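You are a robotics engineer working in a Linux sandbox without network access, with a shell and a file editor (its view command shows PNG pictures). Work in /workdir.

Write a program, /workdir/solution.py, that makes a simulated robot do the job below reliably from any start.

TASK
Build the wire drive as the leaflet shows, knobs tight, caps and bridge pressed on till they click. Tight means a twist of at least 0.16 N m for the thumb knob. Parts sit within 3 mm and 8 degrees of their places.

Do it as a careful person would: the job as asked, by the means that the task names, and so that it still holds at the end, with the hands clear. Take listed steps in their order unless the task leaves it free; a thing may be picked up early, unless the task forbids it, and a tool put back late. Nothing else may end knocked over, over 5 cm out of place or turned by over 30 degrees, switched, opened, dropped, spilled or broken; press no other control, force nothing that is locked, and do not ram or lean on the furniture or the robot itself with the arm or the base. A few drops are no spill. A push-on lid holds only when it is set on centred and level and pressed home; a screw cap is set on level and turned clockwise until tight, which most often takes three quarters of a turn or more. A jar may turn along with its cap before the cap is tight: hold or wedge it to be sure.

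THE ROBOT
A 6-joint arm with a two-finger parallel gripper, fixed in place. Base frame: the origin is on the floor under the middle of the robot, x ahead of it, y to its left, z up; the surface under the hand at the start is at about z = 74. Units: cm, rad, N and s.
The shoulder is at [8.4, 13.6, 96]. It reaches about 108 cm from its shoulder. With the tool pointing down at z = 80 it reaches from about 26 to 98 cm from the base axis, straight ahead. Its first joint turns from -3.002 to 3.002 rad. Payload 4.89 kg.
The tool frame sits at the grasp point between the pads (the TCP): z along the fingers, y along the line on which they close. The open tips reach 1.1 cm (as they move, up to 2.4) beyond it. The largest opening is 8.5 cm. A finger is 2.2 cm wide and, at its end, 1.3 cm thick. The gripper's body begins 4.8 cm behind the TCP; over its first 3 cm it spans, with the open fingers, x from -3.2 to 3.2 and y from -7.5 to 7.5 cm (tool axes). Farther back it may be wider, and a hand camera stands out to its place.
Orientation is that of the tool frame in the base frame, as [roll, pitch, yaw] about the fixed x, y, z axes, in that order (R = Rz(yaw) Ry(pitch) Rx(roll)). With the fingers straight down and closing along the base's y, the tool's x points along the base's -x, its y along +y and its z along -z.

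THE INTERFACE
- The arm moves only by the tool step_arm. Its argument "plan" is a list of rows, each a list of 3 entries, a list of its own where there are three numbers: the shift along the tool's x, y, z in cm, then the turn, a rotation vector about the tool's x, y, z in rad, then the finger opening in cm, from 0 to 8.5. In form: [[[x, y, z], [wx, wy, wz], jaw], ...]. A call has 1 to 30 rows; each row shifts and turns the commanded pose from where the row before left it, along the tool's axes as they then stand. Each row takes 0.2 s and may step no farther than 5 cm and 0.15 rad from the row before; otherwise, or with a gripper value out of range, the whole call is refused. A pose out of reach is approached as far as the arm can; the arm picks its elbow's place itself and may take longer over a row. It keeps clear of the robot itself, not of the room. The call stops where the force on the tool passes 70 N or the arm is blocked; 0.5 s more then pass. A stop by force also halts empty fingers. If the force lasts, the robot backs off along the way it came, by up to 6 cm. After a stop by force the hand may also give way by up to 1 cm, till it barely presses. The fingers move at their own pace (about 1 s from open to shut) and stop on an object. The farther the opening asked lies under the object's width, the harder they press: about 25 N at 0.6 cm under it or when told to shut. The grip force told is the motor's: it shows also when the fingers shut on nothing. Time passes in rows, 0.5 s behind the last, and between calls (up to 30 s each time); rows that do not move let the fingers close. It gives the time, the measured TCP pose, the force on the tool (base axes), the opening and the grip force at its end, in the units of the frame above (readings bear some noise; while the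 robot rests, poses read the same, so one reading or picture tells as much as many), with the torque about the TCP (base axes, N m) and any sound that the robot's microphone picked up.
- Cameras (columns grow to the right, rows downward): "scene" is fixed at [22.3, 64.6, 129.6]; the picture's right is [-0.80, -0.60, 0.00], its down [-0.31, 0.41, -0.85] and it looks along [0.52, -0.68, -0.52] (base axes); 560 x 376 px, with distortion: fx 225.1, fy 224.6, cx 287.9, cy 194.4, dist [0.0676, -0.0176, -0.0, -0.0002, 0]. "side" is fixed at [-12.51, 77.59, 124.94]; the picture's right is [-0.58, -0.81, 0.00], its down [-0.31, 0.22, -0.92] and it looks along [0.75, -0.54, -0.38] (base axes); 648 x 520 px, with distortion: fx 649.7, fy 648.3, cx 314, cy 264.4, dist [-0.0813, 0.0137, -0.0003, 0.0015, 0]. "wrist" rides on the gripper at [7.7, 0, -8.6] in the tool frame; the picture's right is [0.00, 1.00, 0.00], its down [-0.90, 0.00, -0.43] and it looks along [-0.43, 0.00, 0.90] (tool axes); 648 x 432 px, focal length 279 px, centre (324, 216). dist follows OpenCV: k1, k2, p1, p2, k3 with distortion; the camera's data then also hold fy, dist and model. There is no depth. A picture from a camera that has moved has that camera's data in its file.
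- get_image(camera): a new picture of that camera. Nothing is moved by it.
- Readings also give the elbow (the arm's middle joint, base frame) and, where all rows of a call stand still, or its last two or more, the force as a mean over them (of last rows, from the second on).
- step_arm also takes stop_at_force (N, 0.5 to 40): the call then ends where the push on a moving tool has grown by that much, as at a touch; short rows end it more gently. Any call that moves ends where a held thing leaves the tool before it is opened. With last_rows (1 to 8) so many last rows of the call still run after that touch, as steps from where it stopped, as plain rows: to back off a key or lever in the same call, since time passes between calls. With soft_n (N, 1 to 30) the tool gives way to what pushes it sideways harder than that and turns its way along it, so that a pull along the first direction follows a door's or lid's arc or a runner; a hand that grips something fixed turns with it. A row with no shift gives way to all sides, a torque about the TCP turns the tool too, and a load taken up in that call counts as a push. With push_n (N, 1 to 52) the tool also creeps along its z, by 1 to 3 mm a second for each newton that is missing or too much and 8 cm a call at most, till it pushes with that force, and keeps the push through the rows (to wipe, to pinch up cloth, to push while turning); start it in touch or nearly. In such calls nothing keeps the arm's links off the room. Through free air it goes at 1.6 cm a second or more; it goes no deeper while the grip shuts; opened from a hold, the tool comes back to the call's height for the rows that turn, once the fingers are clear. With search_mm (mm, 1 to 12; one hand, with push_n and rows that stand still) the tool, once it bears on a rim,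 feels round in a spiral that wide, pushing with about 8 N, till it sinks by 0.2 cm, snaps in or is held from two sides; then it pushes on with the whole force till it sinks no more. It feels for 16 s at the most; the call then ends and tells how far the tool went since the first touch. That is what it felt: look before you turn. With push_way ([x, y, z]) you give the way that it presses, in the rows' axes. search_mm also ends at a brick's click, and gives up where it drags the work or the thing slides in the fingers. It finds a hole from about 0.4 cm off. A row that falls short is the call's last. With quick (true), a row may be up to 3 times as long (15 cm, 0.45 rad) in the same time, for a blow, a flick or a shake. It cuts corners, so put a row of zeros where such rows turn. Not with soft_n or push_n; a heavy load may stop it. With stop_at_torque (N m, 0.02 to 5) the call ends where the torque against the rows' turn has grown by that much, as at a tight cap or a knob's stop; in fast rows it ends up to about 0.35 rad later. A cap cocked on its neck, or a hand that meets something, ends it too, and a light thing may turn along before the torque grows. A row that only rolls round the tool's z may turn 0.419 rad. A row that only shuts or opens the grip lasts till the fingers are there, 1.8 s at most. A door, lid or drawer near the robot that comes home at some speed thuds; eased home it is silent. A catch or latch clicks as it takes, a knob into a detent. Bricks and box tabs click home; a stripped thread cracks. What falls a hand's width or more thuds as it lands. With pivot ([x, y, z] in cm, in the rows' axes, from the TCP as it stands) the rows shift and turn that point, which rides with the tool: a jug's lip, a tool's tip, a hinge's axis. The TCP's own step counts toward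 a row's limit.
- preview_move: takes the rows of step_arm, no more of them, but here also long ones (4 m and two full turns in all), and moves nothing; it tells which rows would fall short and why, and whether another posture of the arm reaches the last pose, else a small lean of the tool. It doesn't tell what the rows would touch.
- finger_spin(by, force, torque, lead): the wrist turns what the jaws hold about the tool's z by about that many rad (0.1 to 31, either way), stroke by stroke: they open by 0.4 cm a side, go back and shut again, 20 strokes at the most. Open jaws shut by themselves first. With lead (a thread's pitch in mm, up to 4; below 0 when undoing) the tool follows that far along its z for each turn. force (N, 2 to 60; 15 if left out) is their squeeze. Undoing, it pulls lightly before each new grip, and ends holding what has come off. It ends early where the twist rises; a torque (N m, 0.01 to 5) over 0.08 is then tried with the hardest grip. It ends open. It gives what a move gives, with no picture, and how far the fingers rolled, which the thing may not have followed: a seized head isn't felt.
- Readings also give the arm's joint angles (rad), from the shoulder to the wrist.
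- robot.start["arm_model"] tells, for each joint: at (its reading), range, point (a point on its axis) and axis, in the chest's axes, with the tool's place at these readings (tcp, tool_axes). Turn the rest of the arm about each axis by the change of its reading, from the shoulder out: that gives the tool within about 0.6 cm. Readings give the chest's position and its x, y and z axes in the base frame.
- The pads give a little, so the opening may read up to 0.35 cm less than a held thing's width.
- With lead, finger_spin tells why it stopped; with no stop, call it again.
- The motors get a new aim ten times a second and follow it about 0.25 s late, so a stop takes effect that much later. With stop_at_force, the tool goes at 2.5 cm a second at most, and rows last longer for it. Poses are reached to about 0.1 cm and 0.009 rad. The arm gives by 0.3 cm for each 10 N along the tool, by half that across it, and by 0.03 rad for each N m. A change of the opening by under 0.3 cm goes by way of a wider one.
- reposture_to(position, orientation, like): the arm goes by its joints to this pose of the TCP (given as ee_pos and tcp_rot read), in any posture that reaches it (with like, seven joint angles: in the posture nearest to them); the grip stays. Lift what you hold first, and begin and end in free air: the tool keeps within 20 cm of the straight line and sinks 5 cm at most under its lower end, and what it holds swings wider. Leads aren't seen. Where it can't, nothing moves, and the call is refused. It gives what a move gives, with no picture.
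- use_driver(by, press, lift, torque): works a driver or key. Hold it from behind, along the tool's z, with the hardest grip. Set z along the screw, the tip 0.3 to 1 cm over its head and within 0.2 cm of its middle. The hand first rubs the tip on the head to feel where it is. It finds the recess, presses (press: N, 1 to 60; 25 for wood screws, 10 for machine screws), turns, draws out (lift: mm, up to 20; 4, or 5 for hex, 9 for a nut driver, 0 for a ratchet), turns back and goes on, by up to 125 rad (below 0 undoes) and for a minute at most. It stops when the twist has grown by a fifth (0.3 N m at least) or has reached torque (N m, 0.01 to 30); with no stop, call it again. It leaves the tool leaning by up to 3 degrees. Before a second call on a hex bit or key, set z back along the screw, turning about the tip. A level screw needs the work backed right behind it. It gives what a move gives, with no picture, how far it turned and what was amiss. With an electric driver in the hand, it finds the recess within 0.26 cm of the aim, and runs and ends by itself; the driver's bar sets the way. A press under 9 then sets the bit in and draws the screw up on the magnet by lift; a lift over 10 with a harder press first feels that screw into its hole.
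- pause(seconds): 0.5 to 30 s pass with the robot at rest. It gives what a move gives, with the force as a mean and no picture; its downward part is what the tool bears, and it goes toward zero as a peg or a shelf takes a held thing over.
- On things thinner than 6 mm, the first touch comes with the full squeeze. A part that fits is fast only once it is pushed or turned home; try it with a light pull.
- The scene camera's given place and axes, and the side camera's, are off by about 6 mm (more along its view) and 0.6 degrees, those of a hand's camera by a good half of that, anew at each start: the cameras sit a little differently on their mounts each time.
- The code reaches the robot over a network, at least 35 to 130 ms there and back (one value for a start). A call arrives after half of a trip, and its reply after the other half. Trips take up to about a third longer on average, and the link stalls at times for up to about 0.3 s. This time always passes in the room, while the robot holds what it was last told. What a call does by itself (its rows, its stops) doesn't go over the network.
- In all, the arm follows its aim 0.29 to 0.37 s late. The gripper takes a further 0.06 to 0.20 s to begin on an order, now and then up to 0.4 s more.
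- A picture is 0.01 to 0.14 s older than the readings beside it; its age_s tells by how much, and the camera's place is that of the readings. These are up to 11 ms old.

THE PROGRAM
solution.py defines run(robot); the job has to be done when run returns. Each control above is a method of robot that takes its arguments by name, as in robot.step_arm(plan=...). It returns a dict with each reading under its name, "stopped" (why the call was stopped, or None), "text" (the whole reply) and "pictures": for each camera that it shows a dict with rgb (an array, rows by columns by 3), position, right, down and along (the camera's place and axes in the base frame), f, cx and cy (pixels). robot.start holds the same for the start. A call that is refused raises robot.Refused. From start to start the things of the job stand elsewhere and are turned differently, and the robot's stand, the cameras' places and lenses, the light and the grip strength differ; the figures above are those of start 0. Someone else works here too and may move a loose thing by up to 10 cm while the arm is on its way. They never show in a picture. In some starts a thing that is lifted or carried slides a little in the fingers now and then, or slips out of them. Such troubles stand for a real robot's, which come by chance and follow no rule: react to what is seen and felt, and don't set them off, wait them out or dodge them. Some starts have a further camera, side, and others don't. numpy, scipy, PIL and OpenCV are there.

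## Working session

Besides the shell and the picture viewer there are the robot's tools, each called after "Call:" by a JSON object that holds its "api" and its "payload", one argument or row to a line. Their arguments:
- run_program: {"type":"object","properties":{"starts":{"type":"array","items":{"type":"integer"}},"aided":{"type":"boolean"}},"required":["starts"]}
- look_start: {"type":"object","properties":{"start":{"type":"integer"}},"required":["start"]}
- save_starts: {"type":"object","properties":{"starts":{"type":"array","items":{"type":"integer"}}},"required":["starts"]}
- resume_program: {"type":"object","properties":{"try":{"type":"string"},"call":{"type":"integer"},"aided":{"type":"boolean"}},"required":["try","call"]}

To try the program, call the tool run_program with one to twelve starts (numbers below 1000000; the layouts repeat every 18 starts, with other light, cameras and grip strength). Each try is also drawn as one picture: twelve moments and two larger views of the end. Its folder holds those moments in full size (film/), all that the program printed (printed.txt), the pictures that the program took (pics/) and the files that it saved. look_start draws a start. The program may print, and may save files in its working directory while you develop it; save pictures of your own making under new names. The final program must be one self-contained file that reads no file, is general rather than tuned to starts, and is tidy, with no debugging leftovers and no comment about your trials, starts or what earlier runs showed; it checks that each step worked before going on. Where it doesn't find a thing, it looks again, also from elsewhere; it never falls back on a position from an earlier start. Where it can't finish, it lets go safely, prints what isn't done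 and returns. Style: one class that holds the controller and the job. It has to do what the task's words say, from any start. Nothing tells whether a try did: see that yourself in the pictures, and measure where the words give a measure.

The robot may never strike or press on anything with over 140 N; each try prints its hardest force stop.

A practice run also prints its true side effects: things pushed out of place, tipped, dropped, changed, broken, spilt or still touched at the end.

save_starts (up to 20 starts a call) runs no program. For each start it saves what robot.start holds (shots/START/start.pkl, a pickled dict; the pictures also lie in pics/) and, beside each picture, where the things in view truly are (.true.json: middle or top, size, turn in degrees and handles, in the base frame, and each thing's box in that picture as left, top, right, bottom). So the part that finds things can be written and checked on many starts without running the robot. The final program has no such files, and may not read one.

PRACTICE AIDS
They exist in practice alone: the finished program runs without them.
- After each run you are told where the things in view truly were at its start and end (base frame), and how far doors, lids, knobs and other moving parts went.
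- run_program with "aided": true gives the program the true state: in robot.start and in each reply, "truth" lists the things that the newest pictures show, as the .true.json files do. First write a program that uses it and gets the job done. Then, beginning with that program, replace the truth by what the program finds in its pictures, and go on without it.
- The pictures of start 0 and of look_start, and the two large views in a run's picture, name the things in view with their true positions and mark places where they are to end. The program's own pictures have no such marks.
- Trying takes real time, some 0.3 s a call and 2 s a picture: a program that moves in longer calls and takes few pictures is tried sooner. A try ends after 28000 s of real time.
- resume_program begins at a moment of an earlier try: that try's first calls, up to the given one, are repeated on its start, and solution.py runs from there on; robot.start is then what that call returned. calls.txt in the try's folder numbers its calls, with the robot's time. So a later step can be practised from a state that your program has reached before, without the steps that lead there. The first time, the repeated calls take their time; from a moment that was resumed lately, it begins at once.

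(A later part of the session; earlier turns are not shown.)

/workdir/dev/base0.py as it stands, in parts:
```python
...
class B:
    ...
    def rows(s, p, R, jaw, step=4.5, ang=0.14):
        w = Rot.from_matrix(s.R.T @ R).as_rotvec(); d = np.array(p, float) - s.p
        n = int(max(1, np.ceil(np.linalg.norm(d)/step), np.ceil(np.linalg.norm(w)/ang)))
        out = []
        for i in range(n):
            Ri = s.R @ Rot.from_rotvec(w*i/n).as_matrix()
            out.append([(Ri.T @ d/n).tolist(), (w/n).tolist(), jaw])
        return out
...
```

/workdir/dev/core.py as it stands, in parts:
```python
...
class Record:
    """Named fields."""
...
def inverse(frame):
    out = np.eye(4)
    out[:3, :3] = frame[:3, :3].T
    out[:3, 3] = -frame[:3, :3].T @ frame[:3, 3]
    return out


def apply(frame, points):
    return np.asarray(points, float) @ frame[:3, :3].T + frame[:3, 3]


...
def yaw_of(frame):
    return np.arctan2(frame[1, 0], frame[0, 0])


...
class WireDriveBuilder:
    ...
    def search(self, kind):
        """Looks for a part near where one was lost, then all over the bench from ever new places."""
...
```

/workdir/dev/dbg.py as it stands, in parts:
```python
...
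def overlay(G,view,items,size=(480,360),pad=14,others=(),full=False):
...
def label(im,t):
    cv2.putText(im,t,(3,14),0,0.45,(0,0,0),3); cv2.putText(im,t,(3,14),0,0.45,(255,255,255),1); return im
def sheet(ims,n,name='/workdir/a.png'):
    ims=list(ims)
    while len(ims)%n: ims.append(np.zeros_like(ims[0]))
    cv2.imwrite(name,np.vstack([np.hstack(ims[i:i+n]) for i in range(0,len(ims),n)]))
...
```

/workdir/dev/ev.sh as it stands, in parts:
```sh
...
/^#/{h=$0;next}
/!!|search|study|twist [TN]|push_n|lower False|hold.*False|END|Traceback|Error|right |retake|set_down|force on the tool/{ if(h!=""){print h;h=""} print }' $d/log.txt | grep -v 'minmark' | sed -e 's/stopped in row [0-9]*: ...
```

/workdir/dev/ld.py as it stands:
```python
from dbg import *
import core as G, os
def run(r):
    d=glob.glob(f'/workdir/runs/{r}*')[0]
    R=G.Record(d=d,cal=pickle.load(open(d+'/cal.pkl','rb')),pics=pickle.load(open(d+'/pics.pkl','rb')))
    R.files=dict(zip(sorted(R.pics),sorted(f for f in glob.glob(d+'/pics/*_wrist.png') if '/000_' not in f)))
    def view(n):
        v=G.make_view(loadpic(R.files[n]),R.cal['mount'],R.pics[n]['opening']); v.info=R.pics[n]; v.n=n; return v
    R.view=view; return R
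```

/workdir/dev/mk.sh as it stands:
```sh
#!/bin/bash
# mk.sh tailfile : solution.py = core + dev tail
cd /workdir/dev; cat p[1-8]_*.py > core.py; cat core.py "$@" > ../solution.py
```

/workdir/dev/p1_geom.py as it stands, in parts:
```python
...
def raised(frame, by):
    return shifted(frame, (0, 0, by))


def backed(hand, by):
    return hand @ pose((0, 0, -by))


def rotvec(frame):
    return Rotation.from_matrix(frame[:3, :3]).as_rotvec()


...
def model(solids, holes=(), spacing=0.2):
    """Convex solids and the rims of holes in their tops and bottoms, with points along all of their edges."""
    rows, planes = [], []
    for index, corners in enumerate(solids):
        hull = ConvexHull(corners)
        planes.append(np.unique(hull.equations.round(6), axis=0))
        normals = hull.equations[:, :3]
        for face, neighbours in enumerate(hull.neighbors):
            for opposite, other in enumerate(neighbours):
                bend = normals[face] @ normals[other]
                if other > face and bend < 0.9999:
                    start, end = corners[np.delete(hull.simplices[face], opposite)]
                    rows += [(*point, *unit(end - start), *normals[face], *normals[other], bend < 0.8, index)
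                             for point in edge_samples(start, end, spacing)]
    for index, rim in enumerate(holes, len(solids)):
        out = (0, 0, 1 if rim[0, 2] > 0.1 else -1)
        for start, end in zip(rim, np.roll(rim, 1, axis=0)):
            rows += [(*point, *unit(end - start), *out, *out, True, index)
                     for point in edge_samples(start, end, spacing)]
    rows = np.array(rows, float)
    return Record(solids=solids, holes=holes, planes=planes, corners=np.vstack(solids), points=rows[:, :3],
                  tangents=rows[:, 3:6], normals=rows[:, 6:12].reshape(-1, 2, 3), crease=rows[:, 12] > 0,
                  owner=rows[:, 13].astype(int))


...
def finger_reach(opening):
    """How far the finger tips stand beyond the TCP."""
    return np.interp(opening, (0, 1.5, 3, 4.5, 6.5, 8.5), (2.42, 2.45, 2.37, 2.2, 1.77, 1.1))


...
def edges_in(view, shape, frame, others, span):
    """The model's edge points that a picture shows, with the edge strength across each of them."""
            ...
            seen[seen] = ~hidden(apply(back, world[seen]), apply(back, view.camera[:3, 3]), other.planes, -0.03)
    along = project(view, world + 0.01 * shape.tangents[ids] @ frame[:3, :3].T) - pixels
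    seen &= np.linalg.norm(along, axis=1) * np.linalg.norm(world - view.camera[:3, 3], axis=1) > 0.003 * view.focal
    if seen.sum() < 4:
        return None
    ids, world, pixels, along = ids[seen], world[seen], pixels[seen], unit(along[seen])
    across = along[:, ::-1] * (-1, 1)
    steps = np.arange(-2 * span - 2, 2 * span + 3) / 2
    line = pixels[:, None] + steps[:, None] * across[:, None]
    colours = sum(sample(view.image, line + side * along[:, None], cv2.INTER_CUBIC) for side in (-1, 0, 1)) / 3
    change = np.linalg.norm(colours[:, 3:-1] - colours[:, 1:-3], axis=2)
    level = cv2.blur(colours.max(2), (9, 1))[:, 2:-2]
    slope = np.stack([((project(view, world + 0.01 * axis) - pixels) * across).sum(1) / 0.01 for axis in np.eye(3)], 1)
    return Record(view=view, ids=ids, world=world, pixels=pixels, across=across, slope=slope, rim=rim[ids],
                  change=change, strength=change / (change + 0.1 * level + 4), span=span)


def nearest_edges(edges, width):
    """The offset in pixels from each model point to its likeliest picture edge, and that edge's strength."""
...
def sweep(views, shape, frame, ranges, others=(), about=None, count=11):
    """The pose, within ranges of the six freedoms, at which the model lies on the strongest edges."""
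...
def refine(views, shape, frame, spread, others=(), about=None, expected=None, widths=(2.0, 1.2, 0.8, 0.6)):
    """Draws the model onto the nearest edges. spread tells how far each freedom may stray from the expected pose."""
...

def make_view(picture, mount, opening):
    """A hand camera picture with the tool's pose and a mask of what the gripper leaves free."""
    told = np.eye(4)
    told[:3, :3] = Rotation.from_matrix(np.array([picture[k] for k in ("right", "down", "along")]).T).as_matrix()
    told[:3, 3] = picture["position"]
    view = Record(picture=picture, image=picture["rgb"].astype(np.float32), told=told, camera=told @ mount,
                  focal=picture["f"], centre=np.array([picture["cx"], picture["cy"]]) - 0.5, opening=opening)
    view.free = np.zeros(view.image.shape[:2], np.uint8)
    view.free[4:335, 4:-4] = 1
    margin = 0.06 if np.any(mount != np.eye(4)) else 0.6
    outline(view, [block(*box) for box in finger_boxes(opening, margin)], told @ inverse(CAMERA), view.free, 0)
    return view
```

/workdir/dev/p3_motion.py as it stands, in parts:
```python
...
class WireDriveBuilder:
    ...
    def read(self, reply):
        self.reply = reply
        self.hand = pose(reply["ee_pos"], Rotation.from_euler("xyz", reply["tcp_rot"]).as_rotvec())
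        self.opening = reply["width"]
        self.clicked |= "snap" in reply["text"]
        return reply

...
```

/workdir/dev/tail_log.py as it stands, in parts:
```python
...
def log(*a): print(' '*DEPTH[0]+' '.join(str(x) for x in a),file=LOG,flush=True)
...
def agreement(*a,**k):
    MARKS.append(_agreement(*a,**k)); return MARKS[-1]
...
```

```bash
cd /workdir; sed -e 's/stopped in row [0-9]*: //; s/; the commanded pose.*\(\[.the tool\)/ \1/; s/step_arm //' runs/012_start22/log.txt | sed -n '/^# 139/,/^# 225/p' | cut -c1-200;  sed -e 's/stopped in row [0-9]*: //; s/; the commanded pose.*\(\[.the tool\)/ \1/; s/step_arm //' runs/012_start23/log.txt | sed -n '/^# 153/,/^# 189/p;/^# 272/,$p' | cut -c1-200; cat > dev/u5.py <<'E'
from ld import *
import sys
R=run(sys.argv[1]); name=sys.argv[2]; last=None
for n,p in R.pics.items():
    T=[(t['centre'],t['yaw'],t['tilt']) for t in p['truth'] if t['name']==name]
    if T and T!=last: print(n,T); last=T
E
cd dev; python u5.py 012_start23 'middle guide'
```

```text
# 139 [<thumb knob -4.5>] t 234.9 cpu 50
  grasp t 247.3 <thumb knob [ 61.8 -13.1  75.1] up1.0 m1.72> {opening=3.88 mark=2.31 width=2.48} lean 0.01 w 2.47 TRUE[ 0.01  0.04 -0.  ] yaw0 tilt0
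  hold 149 True [0.61 0.8 ] [ 0.05  0.   -0.39] [-0.   -0.25 -0.  ] TRUE[-0.34  0.01  0.25] yaw0 tilt1
   . 152 {'stop_at_force': 12} [-0.05  0.    1.21] F [-0.2, 0.3, -0.6] w 2.47 touch 
   . 157 {'stop_at_force': 8} [-0.01 -0.14  0.99] F [-2.0, 1.7, 0.1] w 2.47 touch 
   . 158 {'push_n': 8, 'search_mm': 3} [-0.01 -0.13  0.98] F [0.8, 1.3, 0.9] w 2.47 it sank and bears again, or is held from two sides ['the tool went since the first touch: [-0.03, 0.0, 0.0]']
   . 159 {'stop_at_force': 12} [-0.01 -0.13  0.98] F [-0.4, -0.1, 1.3] w 2.47 touch 
  lower False [-0.01 -0.13  0.98]
  hold 162 True [0.59 0.83] [-0.22 -0.    0.3 ] [ 0.   -0.06 -0.  ] TRUE[-0.03  0.01 -0.  ] yaw0 tilt1
   . 170 {'stop_at_force': 8} [-0.01 -0.04  0.65] F [-2.4, -0.7, -1.9] w 2.47 touch 
  lower True [-0.01 -0.04  0.65]
  . 171 finger_spin {'by': 20, 'force': 15, 'torque': 0.22, 'lead': 1}  F [0.2, -0.6, 0.5] w 3.65  ['fingers rolled: 11.048', 'strokes: 9']
  . 174 finger_spin {'by': 20, 'force': 15, 'torque': 0.22, 'lead': 1}  F [0.7, 0.2, 0.6] w 3.61  ['fingers rolled: 17.802', 'strokes: 7']
  . 176 finger_spin {'by': 20, 'force': 15, 'torque': 0.22, 'lead': 1}  F [-0.1, 0.1, 0.5] w 3.72 the twist at the wrist rose to the torque asked for ['fingers rolled: 7.575', 'strokes: 5']
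 seating [<thumb knob -4.5> [pic179]] {height=-0.07 turn=-0.00 mark=0.84} TRUE[-0.02  0.04  0.  ] yaw0 tilt0
# 179 [<thumb knob 4.5>] t 474.9 cpu 53
  grasp t 505.6 <thumb knob [49.9 14.1 75.1] up1.0 m1.81> {opening=3.88 mark=2.24 width=2.48} lean 0.2 w 2.5 TRUE[ 0.02  0.   -0.01] yaw0 tilt0
  set_down [[0. 0. 0.]]
   . 188 {'stop_at_force': 3} [-20.54 -10.6   -5.21] F [-0.2, -0.3, 0.8] w 2.5 touch 
  grasp t 523.5 <thumb knob [44.  26.  75.1] up1.0 m1.75> {opening=3.88 mark=2.38 width=2.48} lean 0.0 w 2.46 TRUE[ 0.02 -0.01 -0.  ] yaw0 tilt0
  hold 199 True [0.63 0.8 ] [ 0.01  0.   -0.31] [ 0.   -0.25  0.  ] TRUE[-0.25 -0.01  0.19] yaw0 tilt0
   . 204 {'stop_at_force': 8} [-0.02 -0.12  0.95] F [-1.7, 0.9, -0.3] w 2.46 touch 
   . 205 {'push_n': 8, 'search_mm': 3} [-0.02 -0.18  0.91] F [1.5, -0.7, 0.6] w 2.46 it sank and bears again, or is held from two sides ['the tool went since the first touch: [-0.11, -0.01, 0.02]']
   . 206 {'stop_at_force': 12} [-0.02 -0.17  0.9 ] F [-0.3, -0.8, 0.1] w 2.46 touch 
  lower False [-0.02 -0.17  0.9 ]
  hold 209 True [0.45 0.79] [-0.12  0.   -0.01] [-0.   -0.12  0.  ] TRUE[-0.18 -0.03  0.24] yaw0 tilt1
   . 213 {'stop_at_force': 8} [-0.03 -0.05  0.96] F [-1.3, -0.5, 0.2] w 2.46 touch 
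   . 214 {'push_n': 8, 'search_mm': 3} [-0.03 -0.09  0.92] F [0.4, 0.7, -0.7] w 2.46 it sank and bears again, or is held from two sides ['the tool went since the first touch: [-0.02, -0.01, 0.0]']
   . 215 {'stop_at_force': 12} [-0.03 -0.09  0.92] F [0.1, 1.0, 0.3] w 2.46 touch 
  lower False [-0.03 -0.09  0.92]
  hold 218 True [0.44 0.76] [-0.48 -0.    0.05] [-0.   -0.22  0.  ] TRUE[0.08 0.04 0.03] yaw0 tilt1
   . 222 {'stop_at_force': 8} [-0.02  0.03  0.98] F [-0.2, 0.4, 0.5] w 2.46 touch 
   . 223 {'push_n': 8, 'search_mm': 3} [ 0.14 -1.08  0.73] F [-0.4, 0.5, 0.9] w 2.46 it sank and bears again, or is held from two sides ['the tool went since the first touch: [-1.13, -0.18, -0.24]']
  lower True [ 0.14 -1.08  0.73]
  . 224 finger_spin {'by': 20, 'force': 15, 'torque': 0.22, 'lead': 1}  F [0.3, -0.3, -0.1] w 0.0 the grip shut on nothing ['fingers rolled: 1.414', 'strokes: 2']
  !! 224 screw_tight the thumb knob left its stud [55.52  5.83 82.6 ] t 591.9 the grip shut on nothing
recover []
# 225 [<thumb knob 4.5>] t 593.4 cpu 77
# 153 [<thumb knob -4.5>] t 258.9 cpu 52
  grasp t 268.5 <thumb knob [51.7 24.5 75. ] up1.0 m1.77> {opening=3.88 mark=2.33 width=2.48} lean 0.0 w 2.48 TRUE[-0.04 -0.03 -0.04] yaw0 tilt0
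  hold 162 True [0.52 0.71] [-0.02 -0.   -0.29] [ 0.   -0.24 -0.  ] TRUE[-0.18 -0.05  0.14] yaw0 tilt0
   . 166 {'stop_at_force': 8} [-0.   -0.11  0.84] F [-3.3, 1.4, -4.0] w 2.48 touch 
   . 167 {'push_n': 8, 'search_mm': 3} [ 0.03 -0.11  0.86] F [1.2, 0.4, -0.9] w 2.48 it sank and bears again, or is held from two sides ['the tool went since the first touch: [-0.07, -0.07, 0.02]']
   . 168 {'stop_at_force': 12} [ 0.03 -0.1   0.86] F [1.1, 0.7, 1.4] w 2.48 touch 
  lower False [ 0.03 -0.1   0.86]
  hold 171 True [0.49 0.72] [-0.37  0.    0.55] [-0.    0.03  0.  ] TRUE[ 0.27 -0.02 -0.37] yaw0 tilt0
   . 179 {'stop_at_force': 8} [0.   0.15 0.27] F [3.8, 1.9, -0.9] w 2.48 touch 
  lower True [0.   0.15 0.27]
  . 180 finger_spin {'by': 20, 'force': 15, 'torque': 0.22, 'lead': 1}  F [0.5, -0.2, 0.6] w 3.64  ['fingers rolled: 13.404', 'strokes: 7']
  . 183 finger_spin {'by': 20, 'force': 15, 'torque': 0.22, 'lead': 1}  F [0.1, -0.1, -1.1] w 3.72  ['fingers rolled: 17.279', 'strokes: 7']
  . 186 finger_spin {'by': 20, 'force': 15, 'torque': 0.22, 'lead': 1}  F [0.3, 0.1, -0.1] w 3.67 the twist at the wrist rose to the torque asked for ['fingers rolled: 6.301', 'strokes: 5']
 seating [<thumb knob -4.5> [pic189]] {height=-0.07 turn=-0.00 mark=0.80} TRUE[-0.    0.01  0.04] yaw0 tilt0
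# 189 [<thumb knob 4.5>] t 477.3 cpu 54
# 272 [<green bridge 0.0>] t 779.3 cpu 64
  grasp t 789.1 <green bridge [73.1 37.1 74.8] up1.0 m1.83> {opening=5.60 mark=2.39 width=4.20} lean 0.0 w 4.19 TRUE[ 0.06  0.02 -0.03] yaw0 tilt0
  hold 282 True [0.4  0.96] [-0.18 -0.    0.37] [-0.   -0.02 -0.  ] TRUE[ 0.3  -0.03 -0.49] yaw1 tilt0
   . 287 {'stop_at_force': 8} [-0.11  0.03  0.84] F [-0.8, 0.3, 1.1] w 4.19 touch 
   . 288 {'stop_at_force': 12} [-0.09  0.02  0.84] F [0.5, -1.1, 1.6] w 4.19 touch 
  lower True [-0.09  0.02  0.84]
  . 289 {'push_n': 10} [-0.09  0.05  0.82] F [-0.4, -0.5, 8.8] w 4.19  
  . 290 {'push_n': 14} [-0.12  0.09  0.81] F [-2.4, -1.4, 12.4] w 4.19  
  . 291 {'push_n': 18} [-0.02  0.22 -0.02] F [6.0, -3.0, 1.5] w 4.19  
  !! 291 press_home the green bridge did not click [64.63 25.02 81.78] t 803.6 None
recover []
 set_down [[0. 0. 0.]]
# 296 [<green bridge 0.0>] t 812.6 cpu 66
  grasp t 821.3 <green bridge [73.8 36.  74.8] up1.0 m1.77> {opening=5.60 mark=2.39 width=4.20} lean 0.0 w 4.21 TRUE[-0.   -0.01 -0.03] yaw1 tilt0
  hold 305 True [0.27 0.92] [-0.27  0.    0.65] [0.   0.08 0.  ] TRUE[ 0.38 -0.05 -0.59] yaw-0 tilt0
   . 313 {'stop_at_force': 8} [ 0.09 -0.01  0.72] F [0.0, 0.0, 1.5] w 4.21 touch 
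   . 314 {'stop_at_force': 12} [ 0.06 -0.01  0.71] F [0.7, 0.3, 1.3] w 4.21 touch 
  lower True [ 0.06 -0.01  0.71]
  . 315 {'push_n': 10} [0.04 0.05 0.69] F [-3.4, -1.2, 10.1] w 4.21  
  . 316 {'push_n': 14} [0.01 0.09 0.7 ] F [-2.6, 0.4, 13.2] w 4.21  
  . 317 {'push_n': 18} [-0.    0.14  0.68] F [-3.0, -0.1, 17.9] w 4.21  
  !! 317 press_home the green bridge did not click [64.05 25.   82.54] t 838.7 None
recover []
 set_down [[0. 0. 0.]]
# 322 [<green bridge 0.0>] t 847.7 cpu 67
  grasp t 857.3 <green bridge [73.9 35.9 74.8] up1.0 m1.86> {opening=5.60 mark=2.39 width=4.20} lean 0.0 w 4.18 TRUE[ 0.02 -0.01 -0.03] yaw0 tilt0
  hold 332 True [0.46 0.96] [-0.27  0.    0.48] [ 0.   -0.02 -0.  ] TRUE[ 0.26  0.03 -0.44] yaw0 tilt1
   . 337 {'stop_at_force': 8} [0.1  0.01 0.85] F [-0.9, -0.8, 0.7] w 4.18 touch 
   . 338 {'stop_at_force': 12} [0.09 0.03 0.85] F [0.8, 0.0, 1.4] w 4.18 touch 
  lower True [0.09 0.03 0.85]
  . 339 {'push_n': 10} [0.08 0.05 0.83] F [-1.8, -0.2, 9.7] w 4.18  
  . 340 {'push_n': 14} [0.05 0.08 0.81] F [-1.8, -0.6, 13.4] w 4.18  
  . 341 {'push_n': 18} [0.05 0.22 0.01] F [5.9, 1.2, 1.6] w 4.18  
  !! 341 press_home the green bridge did not click [64.51 24.94 81.85] t 872.1 None
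END 9 t 872.1 cpu 68
3 [([64.0, 7.4, 75.3], 52.0, 0)]
57 [([64.1, 7.3, 76.8], 52.0, 0)]
59 [([49.8, 28.0, 85.0], 90.0, 0)]
61 [([62.1, 24.6, 80.2], 90.0, 2)]
67 [([61.7, 25.5, 78.5], 94.0, 30)]
223 [([60.0, 25.4, 78.0], 45.0, 102)]
```

```bash
cd /workdir; sed -n '/^# 4[0-9] /,/^# 67/p' runs/012_start23/log.txt | cut -c1-200; cat > dev/hold.py <<'E'
from ld import *
import sys
KN={k.name:k for k in G.KINDS}
def true_pose(R,n):
    p=R.pics[n]; kind=KN[p['held'][0]]; f=p['hand']@p['held'][1]
    c=G.apply(f,(kind.corners.min(0)+kind.corners.max(0))/2)
    T=[t for t in p['truth'] if t['name']==kind.name]
    if not T: return None
    t=min(T,key=lambda t:np.linalg.norm(np.array(t['centre'])-c))
    return G.Record(kind=kind,centre=G.apply(G.inverse(p['hand']),t['centre']),yaw=t['yaw']-np.degrees(G.yaw_of(p['hand'])),tilt=t['tilt'])
def carries(R):
    out=[];last=None
    for n,p in R.pics.items():
        if p['held']:
            if p['hand'][2,3]<80 and (last is None or True) and abs((p['hand']@p['held'][1])[2,3]-75.5)<0.6: out.append([n])
            elif out: out[-1].append(n)
    return out
if __name__=='__main__':
  for r in sys.argv[1:]:
    for d in sorted(glob.glob(f'/workdir/runs/{r}*')):
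        R=run(d.split('/')[-1]); cnt=0
        for c in carries(R):
            P=[true_pose(R,n) for n in c]
            if P[0] is None: continue
            cnt+=1
            D=[(n,(p.centre-P[0].centre),p.tilt) for n,p in zip(c,P) if p]
            if any(np.abs(d).max()>0.14 or t>2 for n,d,t in D): print(d[-11:],P[0].kind.name,' | '.join(f'{n} {x.round(2)} t{t}' for n,x,t in D))
        print(d[-11:],cnt,'carries')
E
cd dev; python hold.py 012
```

```text
012_start20 outlet guide 81 [0. 0. 0.] t0 | 83 [-0.   -0.09  0.35] t2 | 85 [ 0.08 -0.04  0.37] t1
012_start20 green bridge 279 [0. 0. 0.] t0 | 281 [-0.01  0.04  0.03] t0 | 283 [ 0.05 -0.06 -0.03] t4
012_start20 19 carries
012_start21 green bridge 280 [0. 0. 0.] t0 | 282 [0.01 0.02 0.02] t0 | 284 [ 0.02 -0.05 -0.  ] t4
012_start21 tensioner 393 [0. 0. 0.] t0 | 395 [ 0.08  0.02 -0.01] t0 | 397 [ 0.01  0.05 -0.05] t3
012_start21 19 carries
012_start22 inlet guide 38 [0. 0. 0.] t0 | 41 [ 0.03  0.   -0.08] t0 | 43 [-0.03  0.05 -0.05] t0 | 59 [0.91 0.03 1.21] t0
012_start22 outlet guide 91 [0. 0. 0.] t0 | 93 [ 0.02 -0.01  0.34] t3 | 95 [-0.04  0.06  0.38] t2
012_start22 thumb knob 147 [0. 0. 0.] t1 | 149 [-0.07 -0.02 -0.08] t1 | 151 [-0.04 -0.05 -0.02] t14 | 162 [ 0.08 -0.02 -0.02] t1 | 164 [ 0.03 -0.02 -0.05] t4
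012_start22 thumb knob 197 [0. 0. 0.] t0 | 199 [ 0.01 -0.06 -0.05] t0 | 201 [ 0.04 -0.06 -0.01] t15 | 209 [ 0.08 -0.08  0.02] t1 | 211 [ 0.09 -0.01 -0.02] t7 | 218 [ 0.06 -0.01 -0.04] t1 | 220 [ 0.06 -0.02  0.02] t13
012_start22 8 carries
012_start23 outlet guide 76 [0. 0. 0.] t0 | 78 [-0.02 -0.06  0.3 ] t2 | 80 [ 0.01 -0.09  0.32] t2 | 93 [ 0.   -0.05  0.65] t4 | 95 [-0.   -0.05  0.73] t1
012_start23 thumb knob 160 [0. 0. 0.] t0 | 162 [ 0.05 -0.08 -0.  ] t0 | 164 [ 0.08 -0.    0.07] t14 | 171 [ 0.1  -0.04  0.03] t0 | 173 [ 0.08 -0.01  0.02] t1
012_start23 thumb knob 208 [0. 0. 0.] t0 | 210 [-0.05 -0.03 -0.01] t0 | 212 [ 0.   -0.05  0.04] t12
012_start23 left red arm 242 [0. 0. 0.] t0 | 244 [0.   0.02 0.07] t3 | 246 [0.   0.04 0.03] t3
012_start23 green bridge 303 [0. 0. 0.] t0 | 305 [-0.02 -0.06  0.23] t0 | 307 [-0.02 -0.03  0.28] t5
012_start23 15 carries
```

```bash
cd /workdir; grep -A8 '<middle guide 0.0>\] t' runs/012_start23/log.txt | cut -c1-200; cat > dev/u6.py <<'E'
from hold import *
ims=[]
for r,ref,ns in (('012_start23',160,(160,162)),('012_start22',197,(197,199)),('012_start23',280,(280,282)),('012_start23',330,(330,332))):
    R=run(r); name,fr=R.pics[ref]['held']
    for n in ns:
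        v=R.view(n); ims.append(label(overlay(G,v,[(KN[name],v.info['hand']@fr)],size=(400,400),pad=20),f'{r} {n}'))
sheet(ims,4)
E
cd dev; python u6.py
```

```text
# 50 [<middle guide 0.0>] t 109.7 cpu 38
  grasp t 120.1 <middle guide [64.1  7.5 75.3] up1.0 m1.60> {opening=2.60 mark=1.98 width=1.20} lean 0.0 w 1.23 TRUE[ 0.12 -0.03 -0.06] yaw-0 tilt0
  hold 59 True [0.53 0.78] [-0.34 -0.    0.46] [-0.   -0.04 -0.  ] TRUE[ 0.37  0.05 -0.54] yaw0 tilt0
   . 63 step_arm {'stop_at_force': 8} [-0.04 -0.17  0.09] F [0.5, 0.0, 1.4] w 1.23 touch 
  lower True [-0.04 -0.17  0.09]
 seating [<middle guide 0.0> [pic67]] {height=-0.36 turn=-0.00 mark=0.39} TRUE[-0.5  -0.1   0.26] yaw4 tilt30
# 67 [<outlet guide 11.2>] t 132.0 cpu 40
  grasp t 142.5 <outlet guide [70.6 16.1 75.3] up1.0 m1.63> {opening=2.60 mark=1.84 width=1.20} lean 0.01 w 1.2 TRUE[-0.05  0.09 -0.06] yaw-0 tilt0
  hold 78 True [0.43 0.54] [ 0. -0. -0.] [ 0.  0. -0.] TRUE[-0.   -0.    0.26] yaw0 tilt2
```

View /workdir/a.png

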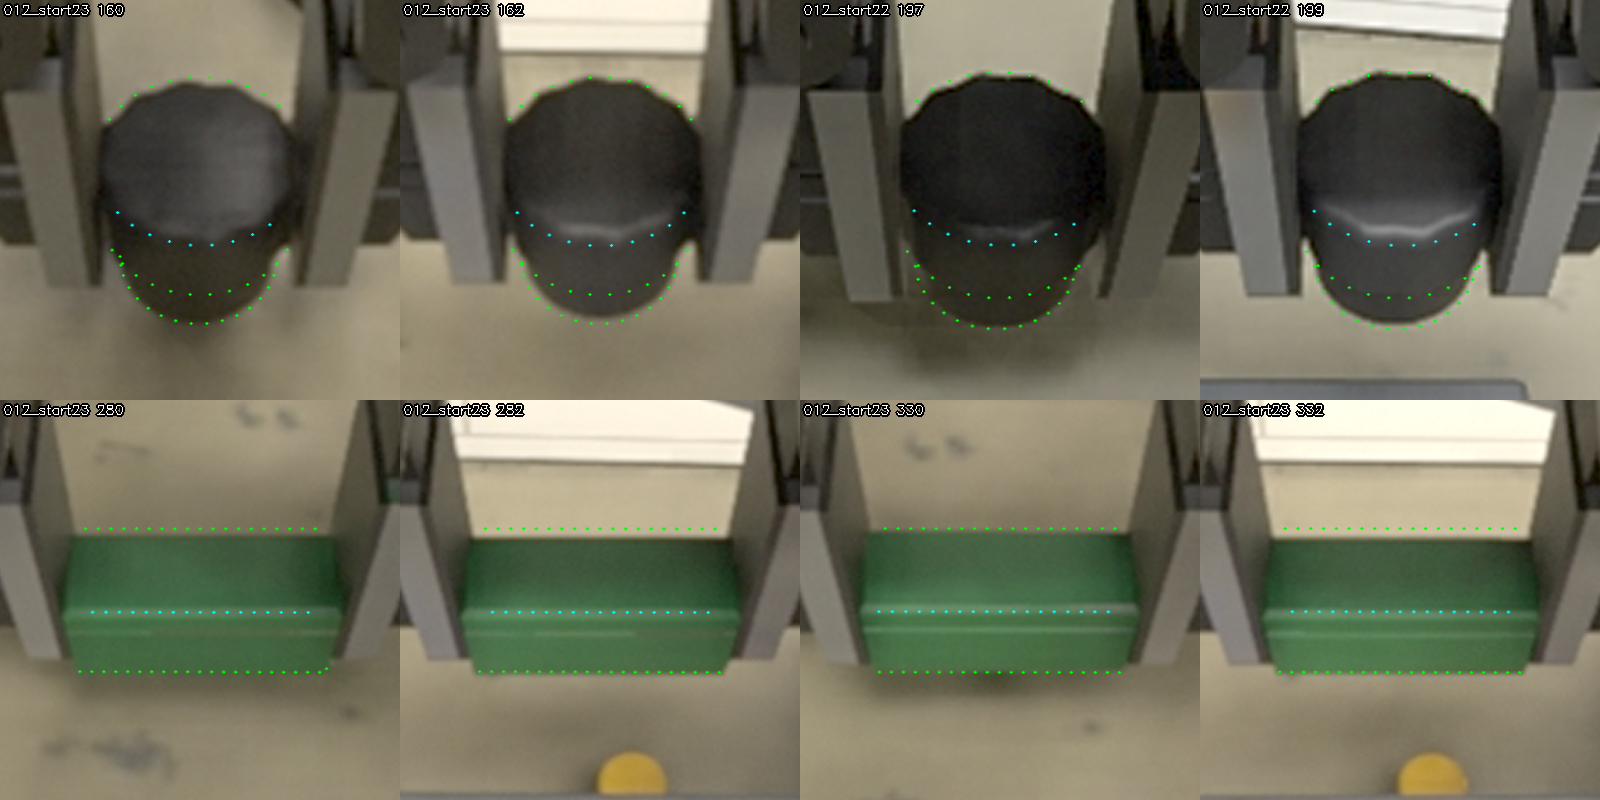

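```bash
cd /workdir/dev; cat > st.py <<'E'
import re,sys,glob,numpy as np
np.set_printoptions(suppress=True,precision=2,linewidth=200)
K={}
for r in sys.argv[1:]:
  for d in sorted(glob.glob(f'/workdir/runs/{r}*')):
    A=[];S=[]
    for l in open(d+'/log.txt'):
        m=re.search(r'<([a-z ]+) .*TRUE\[(.*?)\] yaw(-?\d+)',l)
        if m and 'grasp' in l: v=np.r_[np.array(m[2].split(),float),int(m[3])]; A.append(v); K.setdefault(m[1],[]).append(v)
        if m and 'seating' in l: S.append(np.array(m[2].split(),float))
        if l.startswith('housing'): h=l.strip()
    print(d[-11:],len(A),np.median(A,0),np.std(A,0),np.median(S,0),h)
for k,v in K.items(): print(k,len(v),np.mean(v,0),np.std(v,0))
E
python st.py 011 012
```

```text
011_start18 17 [ 0.01  0.01 -0.02  0.  ] [0.04 0.03 0.02 0.32] [-0.01 -0.06  0.02] housing [61.77 20.   76.98] [0.09 0.17 0.01]
011_start19 7 [-0.01  0.01 -0.07  0.  ] [0.04 0.03 0.01 0.35] [0.02 0.   0.07] housing [66.76 10.02 76.93] [-0.   -0.31 -0.05]
012_start20 19 [ 0.01  0.04 -0.07  0.  ] [0.07 0.04 0.02 0.39] [-0.05 -0.01  0.07] housing [66.79 19.95 76.93] [ 0.2  -0.42  0.44]
012_start21 19 [-0.02  0.01 -0.01  0.  ] [0.09 0.03 0.02 0.36] [-0.02  0.03  0.01] housing [71.75  4.98 76.99] [-0.03  0.06  0.07]
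012_start22 9 [ 0.01  0.01 -0.02  0.  ] [0.03 0.02 0.01 1.25] [-0.02 -0.06  0.02] housing [56.77  9.98 76.98] [ 0.43 -0.04  0.63]
012_start23 15 [ 0.02  0.02 -0.06  0.  ] [0.04 0.03 0.01 0.57] [ 0.   -0.04  0.06] housing [61.81 25.   76.94] [ 0.12 -0.13 -0.44]
inlet guide 7 [-0.01  0.01 -0.04  0.14] [0.02 0.04 0.03 0.35]
middle guide 7 [ 0.01  0.   -0.04  0.  ] [0.05 0.02 0.02 0.  ]
outlet guide 6 [ 0.02  0.04 -0.04  0.  ] [0.05 0.03 0.03 0.  ]
drive roll 14 [ 0.01  0.01 -0.05  0.  ] [0.05 0.04 0.03 1.25]
thumb knob 16 [ 0.    0.02 -0.02  0.  ] [0.03 0.03 0.03 0.  ]
left red arm 5 [ 0.03 -0.02 -0.05 -0.2 ] [0.03 0.03 0.02 0.4 ]
right red arm 5 [ 0.01  0.01 -0.04 -0.6 ] [0.02 0.04 0.03 0.49]
green bridge 7 [-0.01  0.01 -0.01  0.14] [0.06 0.03 0.03 0.35]
pressure roll 6 [ 0.    0.02 -0.03  0.  ] [0.04 0.02 0.03 0.  ]
yellow cap 6 [0.   0.01 0.01 0.  ] [0.05 0.03 0.03 0.  ]
tensioner 7 [-0.04  0.01 -0.04  0.  ] [0.16 0.06 0.02 0.  ]
```

```bash
cd /workdir/dev; python - <<'E'
def sub(f,a,b):
    s=open(f).read(); assert s.count(a)==1,(f,a,s.count(a)); open(f,'w').write(s.replace(a,b))
sub('p1_geom.py','''                  owner=rows[:, 13].astype(int))''','''                  owner=rows[:, 13].astype(int), bias=np.zeros(len(rows)))''')
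sub('p1_geom.py','''    line = pixels[:, None] + steps[:, None] * across[:, None]''','''    line = pixels[:, None] + (shape.bias[ids, None] + steps)[..., None] * across[:, None]''')
sub('p1_geom.py','''def make_view(''','''def traced(view, shape, frame):
    """A copy of a model that keeps only the edges which a picture shows, and expects them just as it shows them."""
    edges = edges_in(view, shape, frame, (), 4)
    if edges is None:
        return shape
    offset, strength = nearest_edges(edges, 2.0)
    clear = (strength > 0.3) & (np.abs(offset) < 2.8)
    kept = {name: getattr(shape, name)[edges.ids[clear]] for name in ("points", "tangents", "normals", "crease", "owner")}
    return Record(**{**vars(shape), **kept, "bias": offset[clear]})


def make_view(''')
E
bash mk.sh tail_log.py
cat > u7.py <<'E'
from hold import *
def fit(v,shape,sup,opening,flat):
    V=[v]; about=G.backed(v.info['hand'],0.6-G.finger_reach(opening))
    yaws=0 if flat or shape.symmetry==G.ROUND else 0.02
    f0=G.refine(V,shape,sup,(0.01,0.01,0.01,0,0.003,yaws),about=about)
    f=G.sweep(V,shape,G.raised(sup,-0.4),(0,0,0.6,0,0.06*(shape.radius>3),0),about=about,count=17)
    f=G.refine(V,shape,f,(0.01,0.01,0.3,0,0.003 if shape.radius<3 else 0.01,yaws),about=about)
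    return f,G.agreement(V,shape,f0),G.agreement(V,shape,f)
for r in sys.argv[1:]:
  for d in sorted(glob.glob(f'/workdir/runs/{r}*')):
    R=run(d.split('/')[-1])
    for c in carries(R):
        P=[true_pose(R,n) for n in c]
        if P[0] is None or len(c)<2: continue
        name,fr=R.pics[c[0]]['held']; kind=KN[name]; v=R.view(c[0]); shape=G.traced(v,kind,v.info['hand']@fr)
        mid=(kind.corners.min(0)+kind.corners.max(0))/2
        s=f'{d[-7:]} {name[:13]:13} {len(shape.bias):3}'
        for n,p in list(zip(c,P))[1:3]:
            if p is None: continue
            v=R.view(n); H=v.info['hand']; f,m0,m=fit(v,shape,H@fr,v.opening,kind in G.FLAT_SIDED)
            e=G.apply(G.inverse(H)@f,mid)-G.apply(fr,mid); rv=np.degrees(G.rotvec(G.inverse(H)@f@G.inverse(fr)))
            t=p.centre-P[0].centre
            s+=f' |{n:4} {m0:.2f} {m:.2f} x{e[0]:5.2f} z{e[2]:5.2f} r{rv[1]:3.0f} T{t[0]:5.2f}{t[2]:5.2f}'
        print(s)
E
python u7.py 012
```

```text
start20 inlet guide   120 |  40 0.64 0.80 x-0.00 z 0.11 r  0 T 0.03-0.00 |  42 0.78 0.76 x-0.02 z 0.14 r -2 T-0.01-0.08
start20 middle guide   88 |  60 0.86 0.86 x 0.01 z 0.02 r  0 T-0.03-0.04 |  62 0.87 0.86 x 0.01 z 0.00 r  0 T-0.05 0.03
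start20 outlet guide   96 |  83 0.43 0.77 x 0.01 z 0.41 r  1 T-0.00 0.35 |  85 0.43 0.74 x 0.03 z 0.44 r  1 T 0.08 0.37
start20 drive roll     77 | 115 0.59 0.86 x-0.00 z 0.09 r  0 T 0.01 0.06 | 117 0.69 0.81 x-0.00 z 0.06 r  0 T-0.00 0.04
start20 drive roll     78 | 149 0.75 0.76 x 0.00 z 0.01 r  0 T-0.03 0.04 | 151 0.70 0.69 x 0.00 z 0.01 r  0 T 0.05-0.01
start20 thumb knob     40 | 167 0.55 0.52 x 0.00 z 0.02 r -0 T 0.04 0.06 | 169 0.56 0.71 x-0.00 z-0.07 r  0 T 0.04-0.07
start20 thumb knob     49 | 209 0.79 0.87 x 0.00 z 0.04 r  0 T 0.02-0.02 | 211 0.79 0.85 x 0.00 z 0.03 r -0 T 0.02-0.03
start20 left red arm  234 | 237 0.67 0.71 x-0.01 z 0.02 r -1 T-0.00 0.01 | 239 0.81 0.84 x 0.01 z-0.03 r  0 T 0.06 0.01
start20 right red arm 238 | 260 0.94 0.95 x-0.01 z-0.04 r -0 T 0.03-0.04 | 262 0.93 0.93 x-0.01 z-0.04 r -0 T-0.00-0.02
start20 green bridge   58 | 281 0.95 0.96 x-0.00 z 0.01 r -0 T-0.01 0.03 | 283 0.94 0.93 x 0.03 z-0.05 r  0 T 0.05-0.03
start20 pressure roll  73 | 301 0.93 0.94 x-0.00 z 0.02 r  0 T-0.03 0.00 | 303 0.86 0.86 x 0.00 z 0.00 r  0 T-0.03-0.05
start20 pressure roll  71 | 321 0.49 0.64 x 0.00 z 0.07 r  0 T-0.02-0.02 | 323 0.62 0.86 x 0.00 z 0.07 r -0 T-0.03-0.08
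start20 yellow cap     60 | 343 0.82 0.85 x 0.00 z-0.03 r -0 T 0.01 0.00 | 345 0.72 0.75 x 0.00 z 0.03 r -0 T-0.01 0.03
start20 yellow cap     58 | 362 0.66 0.68 x-0.00 z-0.01 r -0 T-0.01-0.03 | 364 0.70 0.83 x-0.00 z-0.05 r -0 T-0.07-0.09
start20 tensioner      76 | 382 0.80 0.84 x-0.01 z-0.16 r -1 T 0.01 0.01 | 384 0.80 0.80 x-0.01 z-0.15 r -1 T 0.06-0.00
start20 tensioner      79 | 414 0.88 0.89 x-0.00 z-0.01 r -0 T-0.01 0.09 | 416 0.86 0.87 x-0.00 z-0.07 r -0 T-0.00 0.01
start21 inlet guide   122 |  52 0.81 0.80 x 0.00 z-0.01 r  0 T-0.05 0.02 |  54 0.82 0.85 x 0.00 z 0.02 r  0 T-0.05 0.00
start21 middle guide   98 |  73 0.77 0.64 x 0.03 z-0.08 r  3 T 0.02 0.00 |  75 0.93 0.92 x 0.00 z 0.02 r  0 T 0.08 0.03
start21 outlet guide   96 |  95 0.82 0.85 x-0.01 z 0.02 r -1 T 0.01-0.09 |  97 0.82 0.82 x-0.00 z 0.00 r -0 T-0.02-0.05
start21 drive roll     83 | 114 0.86 0.90 x-0.00 z-0.04 r  0 T 0.02 0.04 | 116 0.80 0.88 x-0.00 z-0.06 r  0 T-0.02-0.02
start21 drive roll     80 | 137 0.88 0.89 x-0.00 z-0.02 r -0 T-0.02 0.01 | 139 0.86 0.92 x-0.00 z-0.04 r  0 T-0.08 0.06
start21 thumb knob     45 | 160 0.90 0.90 x 0.00 z 0.01 r  0 T 0.00-0.04 | 162 0.81 0.83 x 0.00 z 0.01 r -0 T-0.01-0.01
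start21 thumb knob     46 | 188 0.84 0.85 x 0.00 z-0.02 r -0 T 0.01-0.00 | 190 0.74 0.74 x 0.00 z-0.01 r  0 T-0.02-0.01
start21 left red arm  233 | 216 0.87 0.81 x 0.00 z 0.04 r  1 T 0.06-0.02 | 218 0.78 0.83 x 0.02 z 0.06 r  1 T 0.03 0.01
start21 right red arm 215 | 250 0.65 0.65 x 0.01 z-0.04 r -0 T-0.00-0.07 | 252 0.65 0.65 x 0.01 z-0.04 r -0 T-0.03-0.06
start21 green bridge   48 | 282 0.96 0.96 x 0.00 z-0.01 r -0 T 0.01 0.02 | 284 0.82 0.88 x 0.03 z 0.02 r -0 T 0.02-0.00
start21 pressure roll  76 | 304 0.92 0.96 x 0.00 z 0.04 r -0 T-0.06 0.00 | 306 0.88 0.93 x 0.00 z 0.05 r -0 T-0.01 0.02
start21 pressure roll  71 | 327 0.93 0.94 x 0.00 z 0.02 r -0 T 0.05-0.06 | 329 0.75 0.85 x 0.00 z 0.05 r -0 T 0.03 0.01
start21 yellow cap     60 | 351 0.80 0.89 x-0.00 z 0.05 r -0 T 0.10-0.01 | 353 0.92 0.93 x 0.01 z 0.02 r -0 T 0.04-0.04
start21 yellow cap     62 | 373 0.93 0.95 x-0.00 z-0.04 r -0 T 0.03-0.07 | 375 0.63 0.84 x-0.00 z-0.10 r -0 T 0.03-0.03
start21 tensioner      75 | 395 0.57 0.66 x-0.02 z 0.36 r -3 T 0.08-0.01 | 397 0.57 0.62 x-0.02 z 0.72 r -0 T 0.01-0.05
start21 tensioner      89 | 420 0.78 0.79 x-0.01 z-0.05 r -1 T 0.07 0.02 | 422 0.83 0.77 x-0.02 z-0.09 r -2 T 0.09-0.05
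start22 inlet guide    99 |  41 0.78 0.87 x 0.01 z-0.04 r  1 T 0.03-0.08 |  43 0.55 0.62 x 0.00 z-0.11 r  0 T-0.03-0.05
start22 middle guide   91 |  72 0.74 0.79 x 0.00 z 0.04 r -0 T 0.11-0.03 |  74 0.83 0.84 x 0.00 z-0.00 r -0 T 0.09 0.00
start22 outlet guide   98 |  93 0.50 0.80 x 0.04 z 0.38 r  3 T 0.02 0.34 |  95 0.48 0.76 x 0.07 z 0.33 r  3 T-0.04 0.38
start22 drive roll     79 | 110 0.77 0.79 x-0.00 z 0.03 r -0 T-0.04-0.03 | 112 0.73 0.79 x 0.00 z 0.04 r -0 T 0.01-0.07
start22 drive roll     83 | 127 0.86 0.88 x 0.00 z-0.02 r  0 T-0.04 0.00 | 129 0.76 0.78 x 0.00 z 0.03 r -0 T 0.07 0.04
start22 thumb knob     42 | 149 0.65 0.90 x 0.00 z-0.08 r -0 T-0.07-0.08 | 151 0.63 0.84 x-0.10 z 0.06 r -0 T-0.04-0.02
start22 thumb knob     41 | 199 0.73 0.75 x 0.00 z-0.04 r  0 T 0.01-0.05 | 201 0.77 0.73 x-0.10 z 0.10 r  0 T 0.04-0.01
start23 inlet guide   117 |  42 0.53 0.60 x-0.00 z 0.09 r -1 T-0.07-0.02 |  44 0.55 0.54 x-0.00 z 0.02 r -0 T-0.04 0.04
start23 middle guide   88 |  59 0.70 0.77 x 0.02 z 0.04 r  1 T-0.03 0.00 |  61 0.85 0.84 x-0.01 z 0.03 r -0 T-0.01 0.01
start23 outlet guide  101 |  78 0.49 0.75 x 0.04 z 0.31 r  3 T-0.02 0.30 |  80 0.49 0.71 x 0.02 z 0.26 r  2 T 0.01 0.32
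start23 drive roll     77 | 110 0.77 0.83 x-0.00 z 0.05 r -0 T-0.01-0.01 | 112 0.81 0.83 x 0.01 z 0.00 r  0 T-0.03 0.08
start23 drive roll     82 | 144 0.77 0.79 x 0.00 z 0.03 r -0 T 0.00 0.07 | 146 0.72 0.73 x-0.00 z 0.00 r -0 T 0.05-0.03
start23 thumb knob     43 | 162 0.53 0.69 x 0.00 z-0.08 r -0 T 0.05-0.00 | 164 0.70 0.73 x-0.09 z 0.08 r  0 T 0.08 0.07
start23 thumb knob     41 | 210 0.87 0.85 x 0.00 z-0.02 r  0 T-0.05-0.01 | 212 0.68 0.78 x-0.09 z 0.04 r  0 T 0.00 0.04
start23 left red arm  218 | 244 0.77 0.80 x-0.00 z 0.04 r -0 T 0.00 0.07 | 246 0.67 0.75 x 0.02 z-0.02 r  2 T 0.00 0.03
start23 right red arm 225 | 263 0.88 0.89 x-0.01 z-0.04 r -0 T-0.01 0.04 | 265 0.78 0.79 x 0.00 z 0.00 r  1 T 0.07-0.00
start23 green bridge   58 | 282 0.90 0.96 x 0.00 z 0.04 r  0 T 0.05-0.04 | 284 0.85 0.86 x-0.01 z 0.00 r  0 T 0.00-0.02
start23 green bridge   57 | 305 0.06 0.96 x-0.00 z 0.27 r -0 T-0.02 0.23 | 307 0.04 0.82 x 0.03 z 0.26 r -0 T-0.02 0.28
start23 green bridge   58 | 332 0.34 0.94 x-0.00 z 0.13 r -0 T-0.06 0.12 | 334 0.16 0.91 x-0.01 z 0.16 r  0 T 0.02 0.06
```

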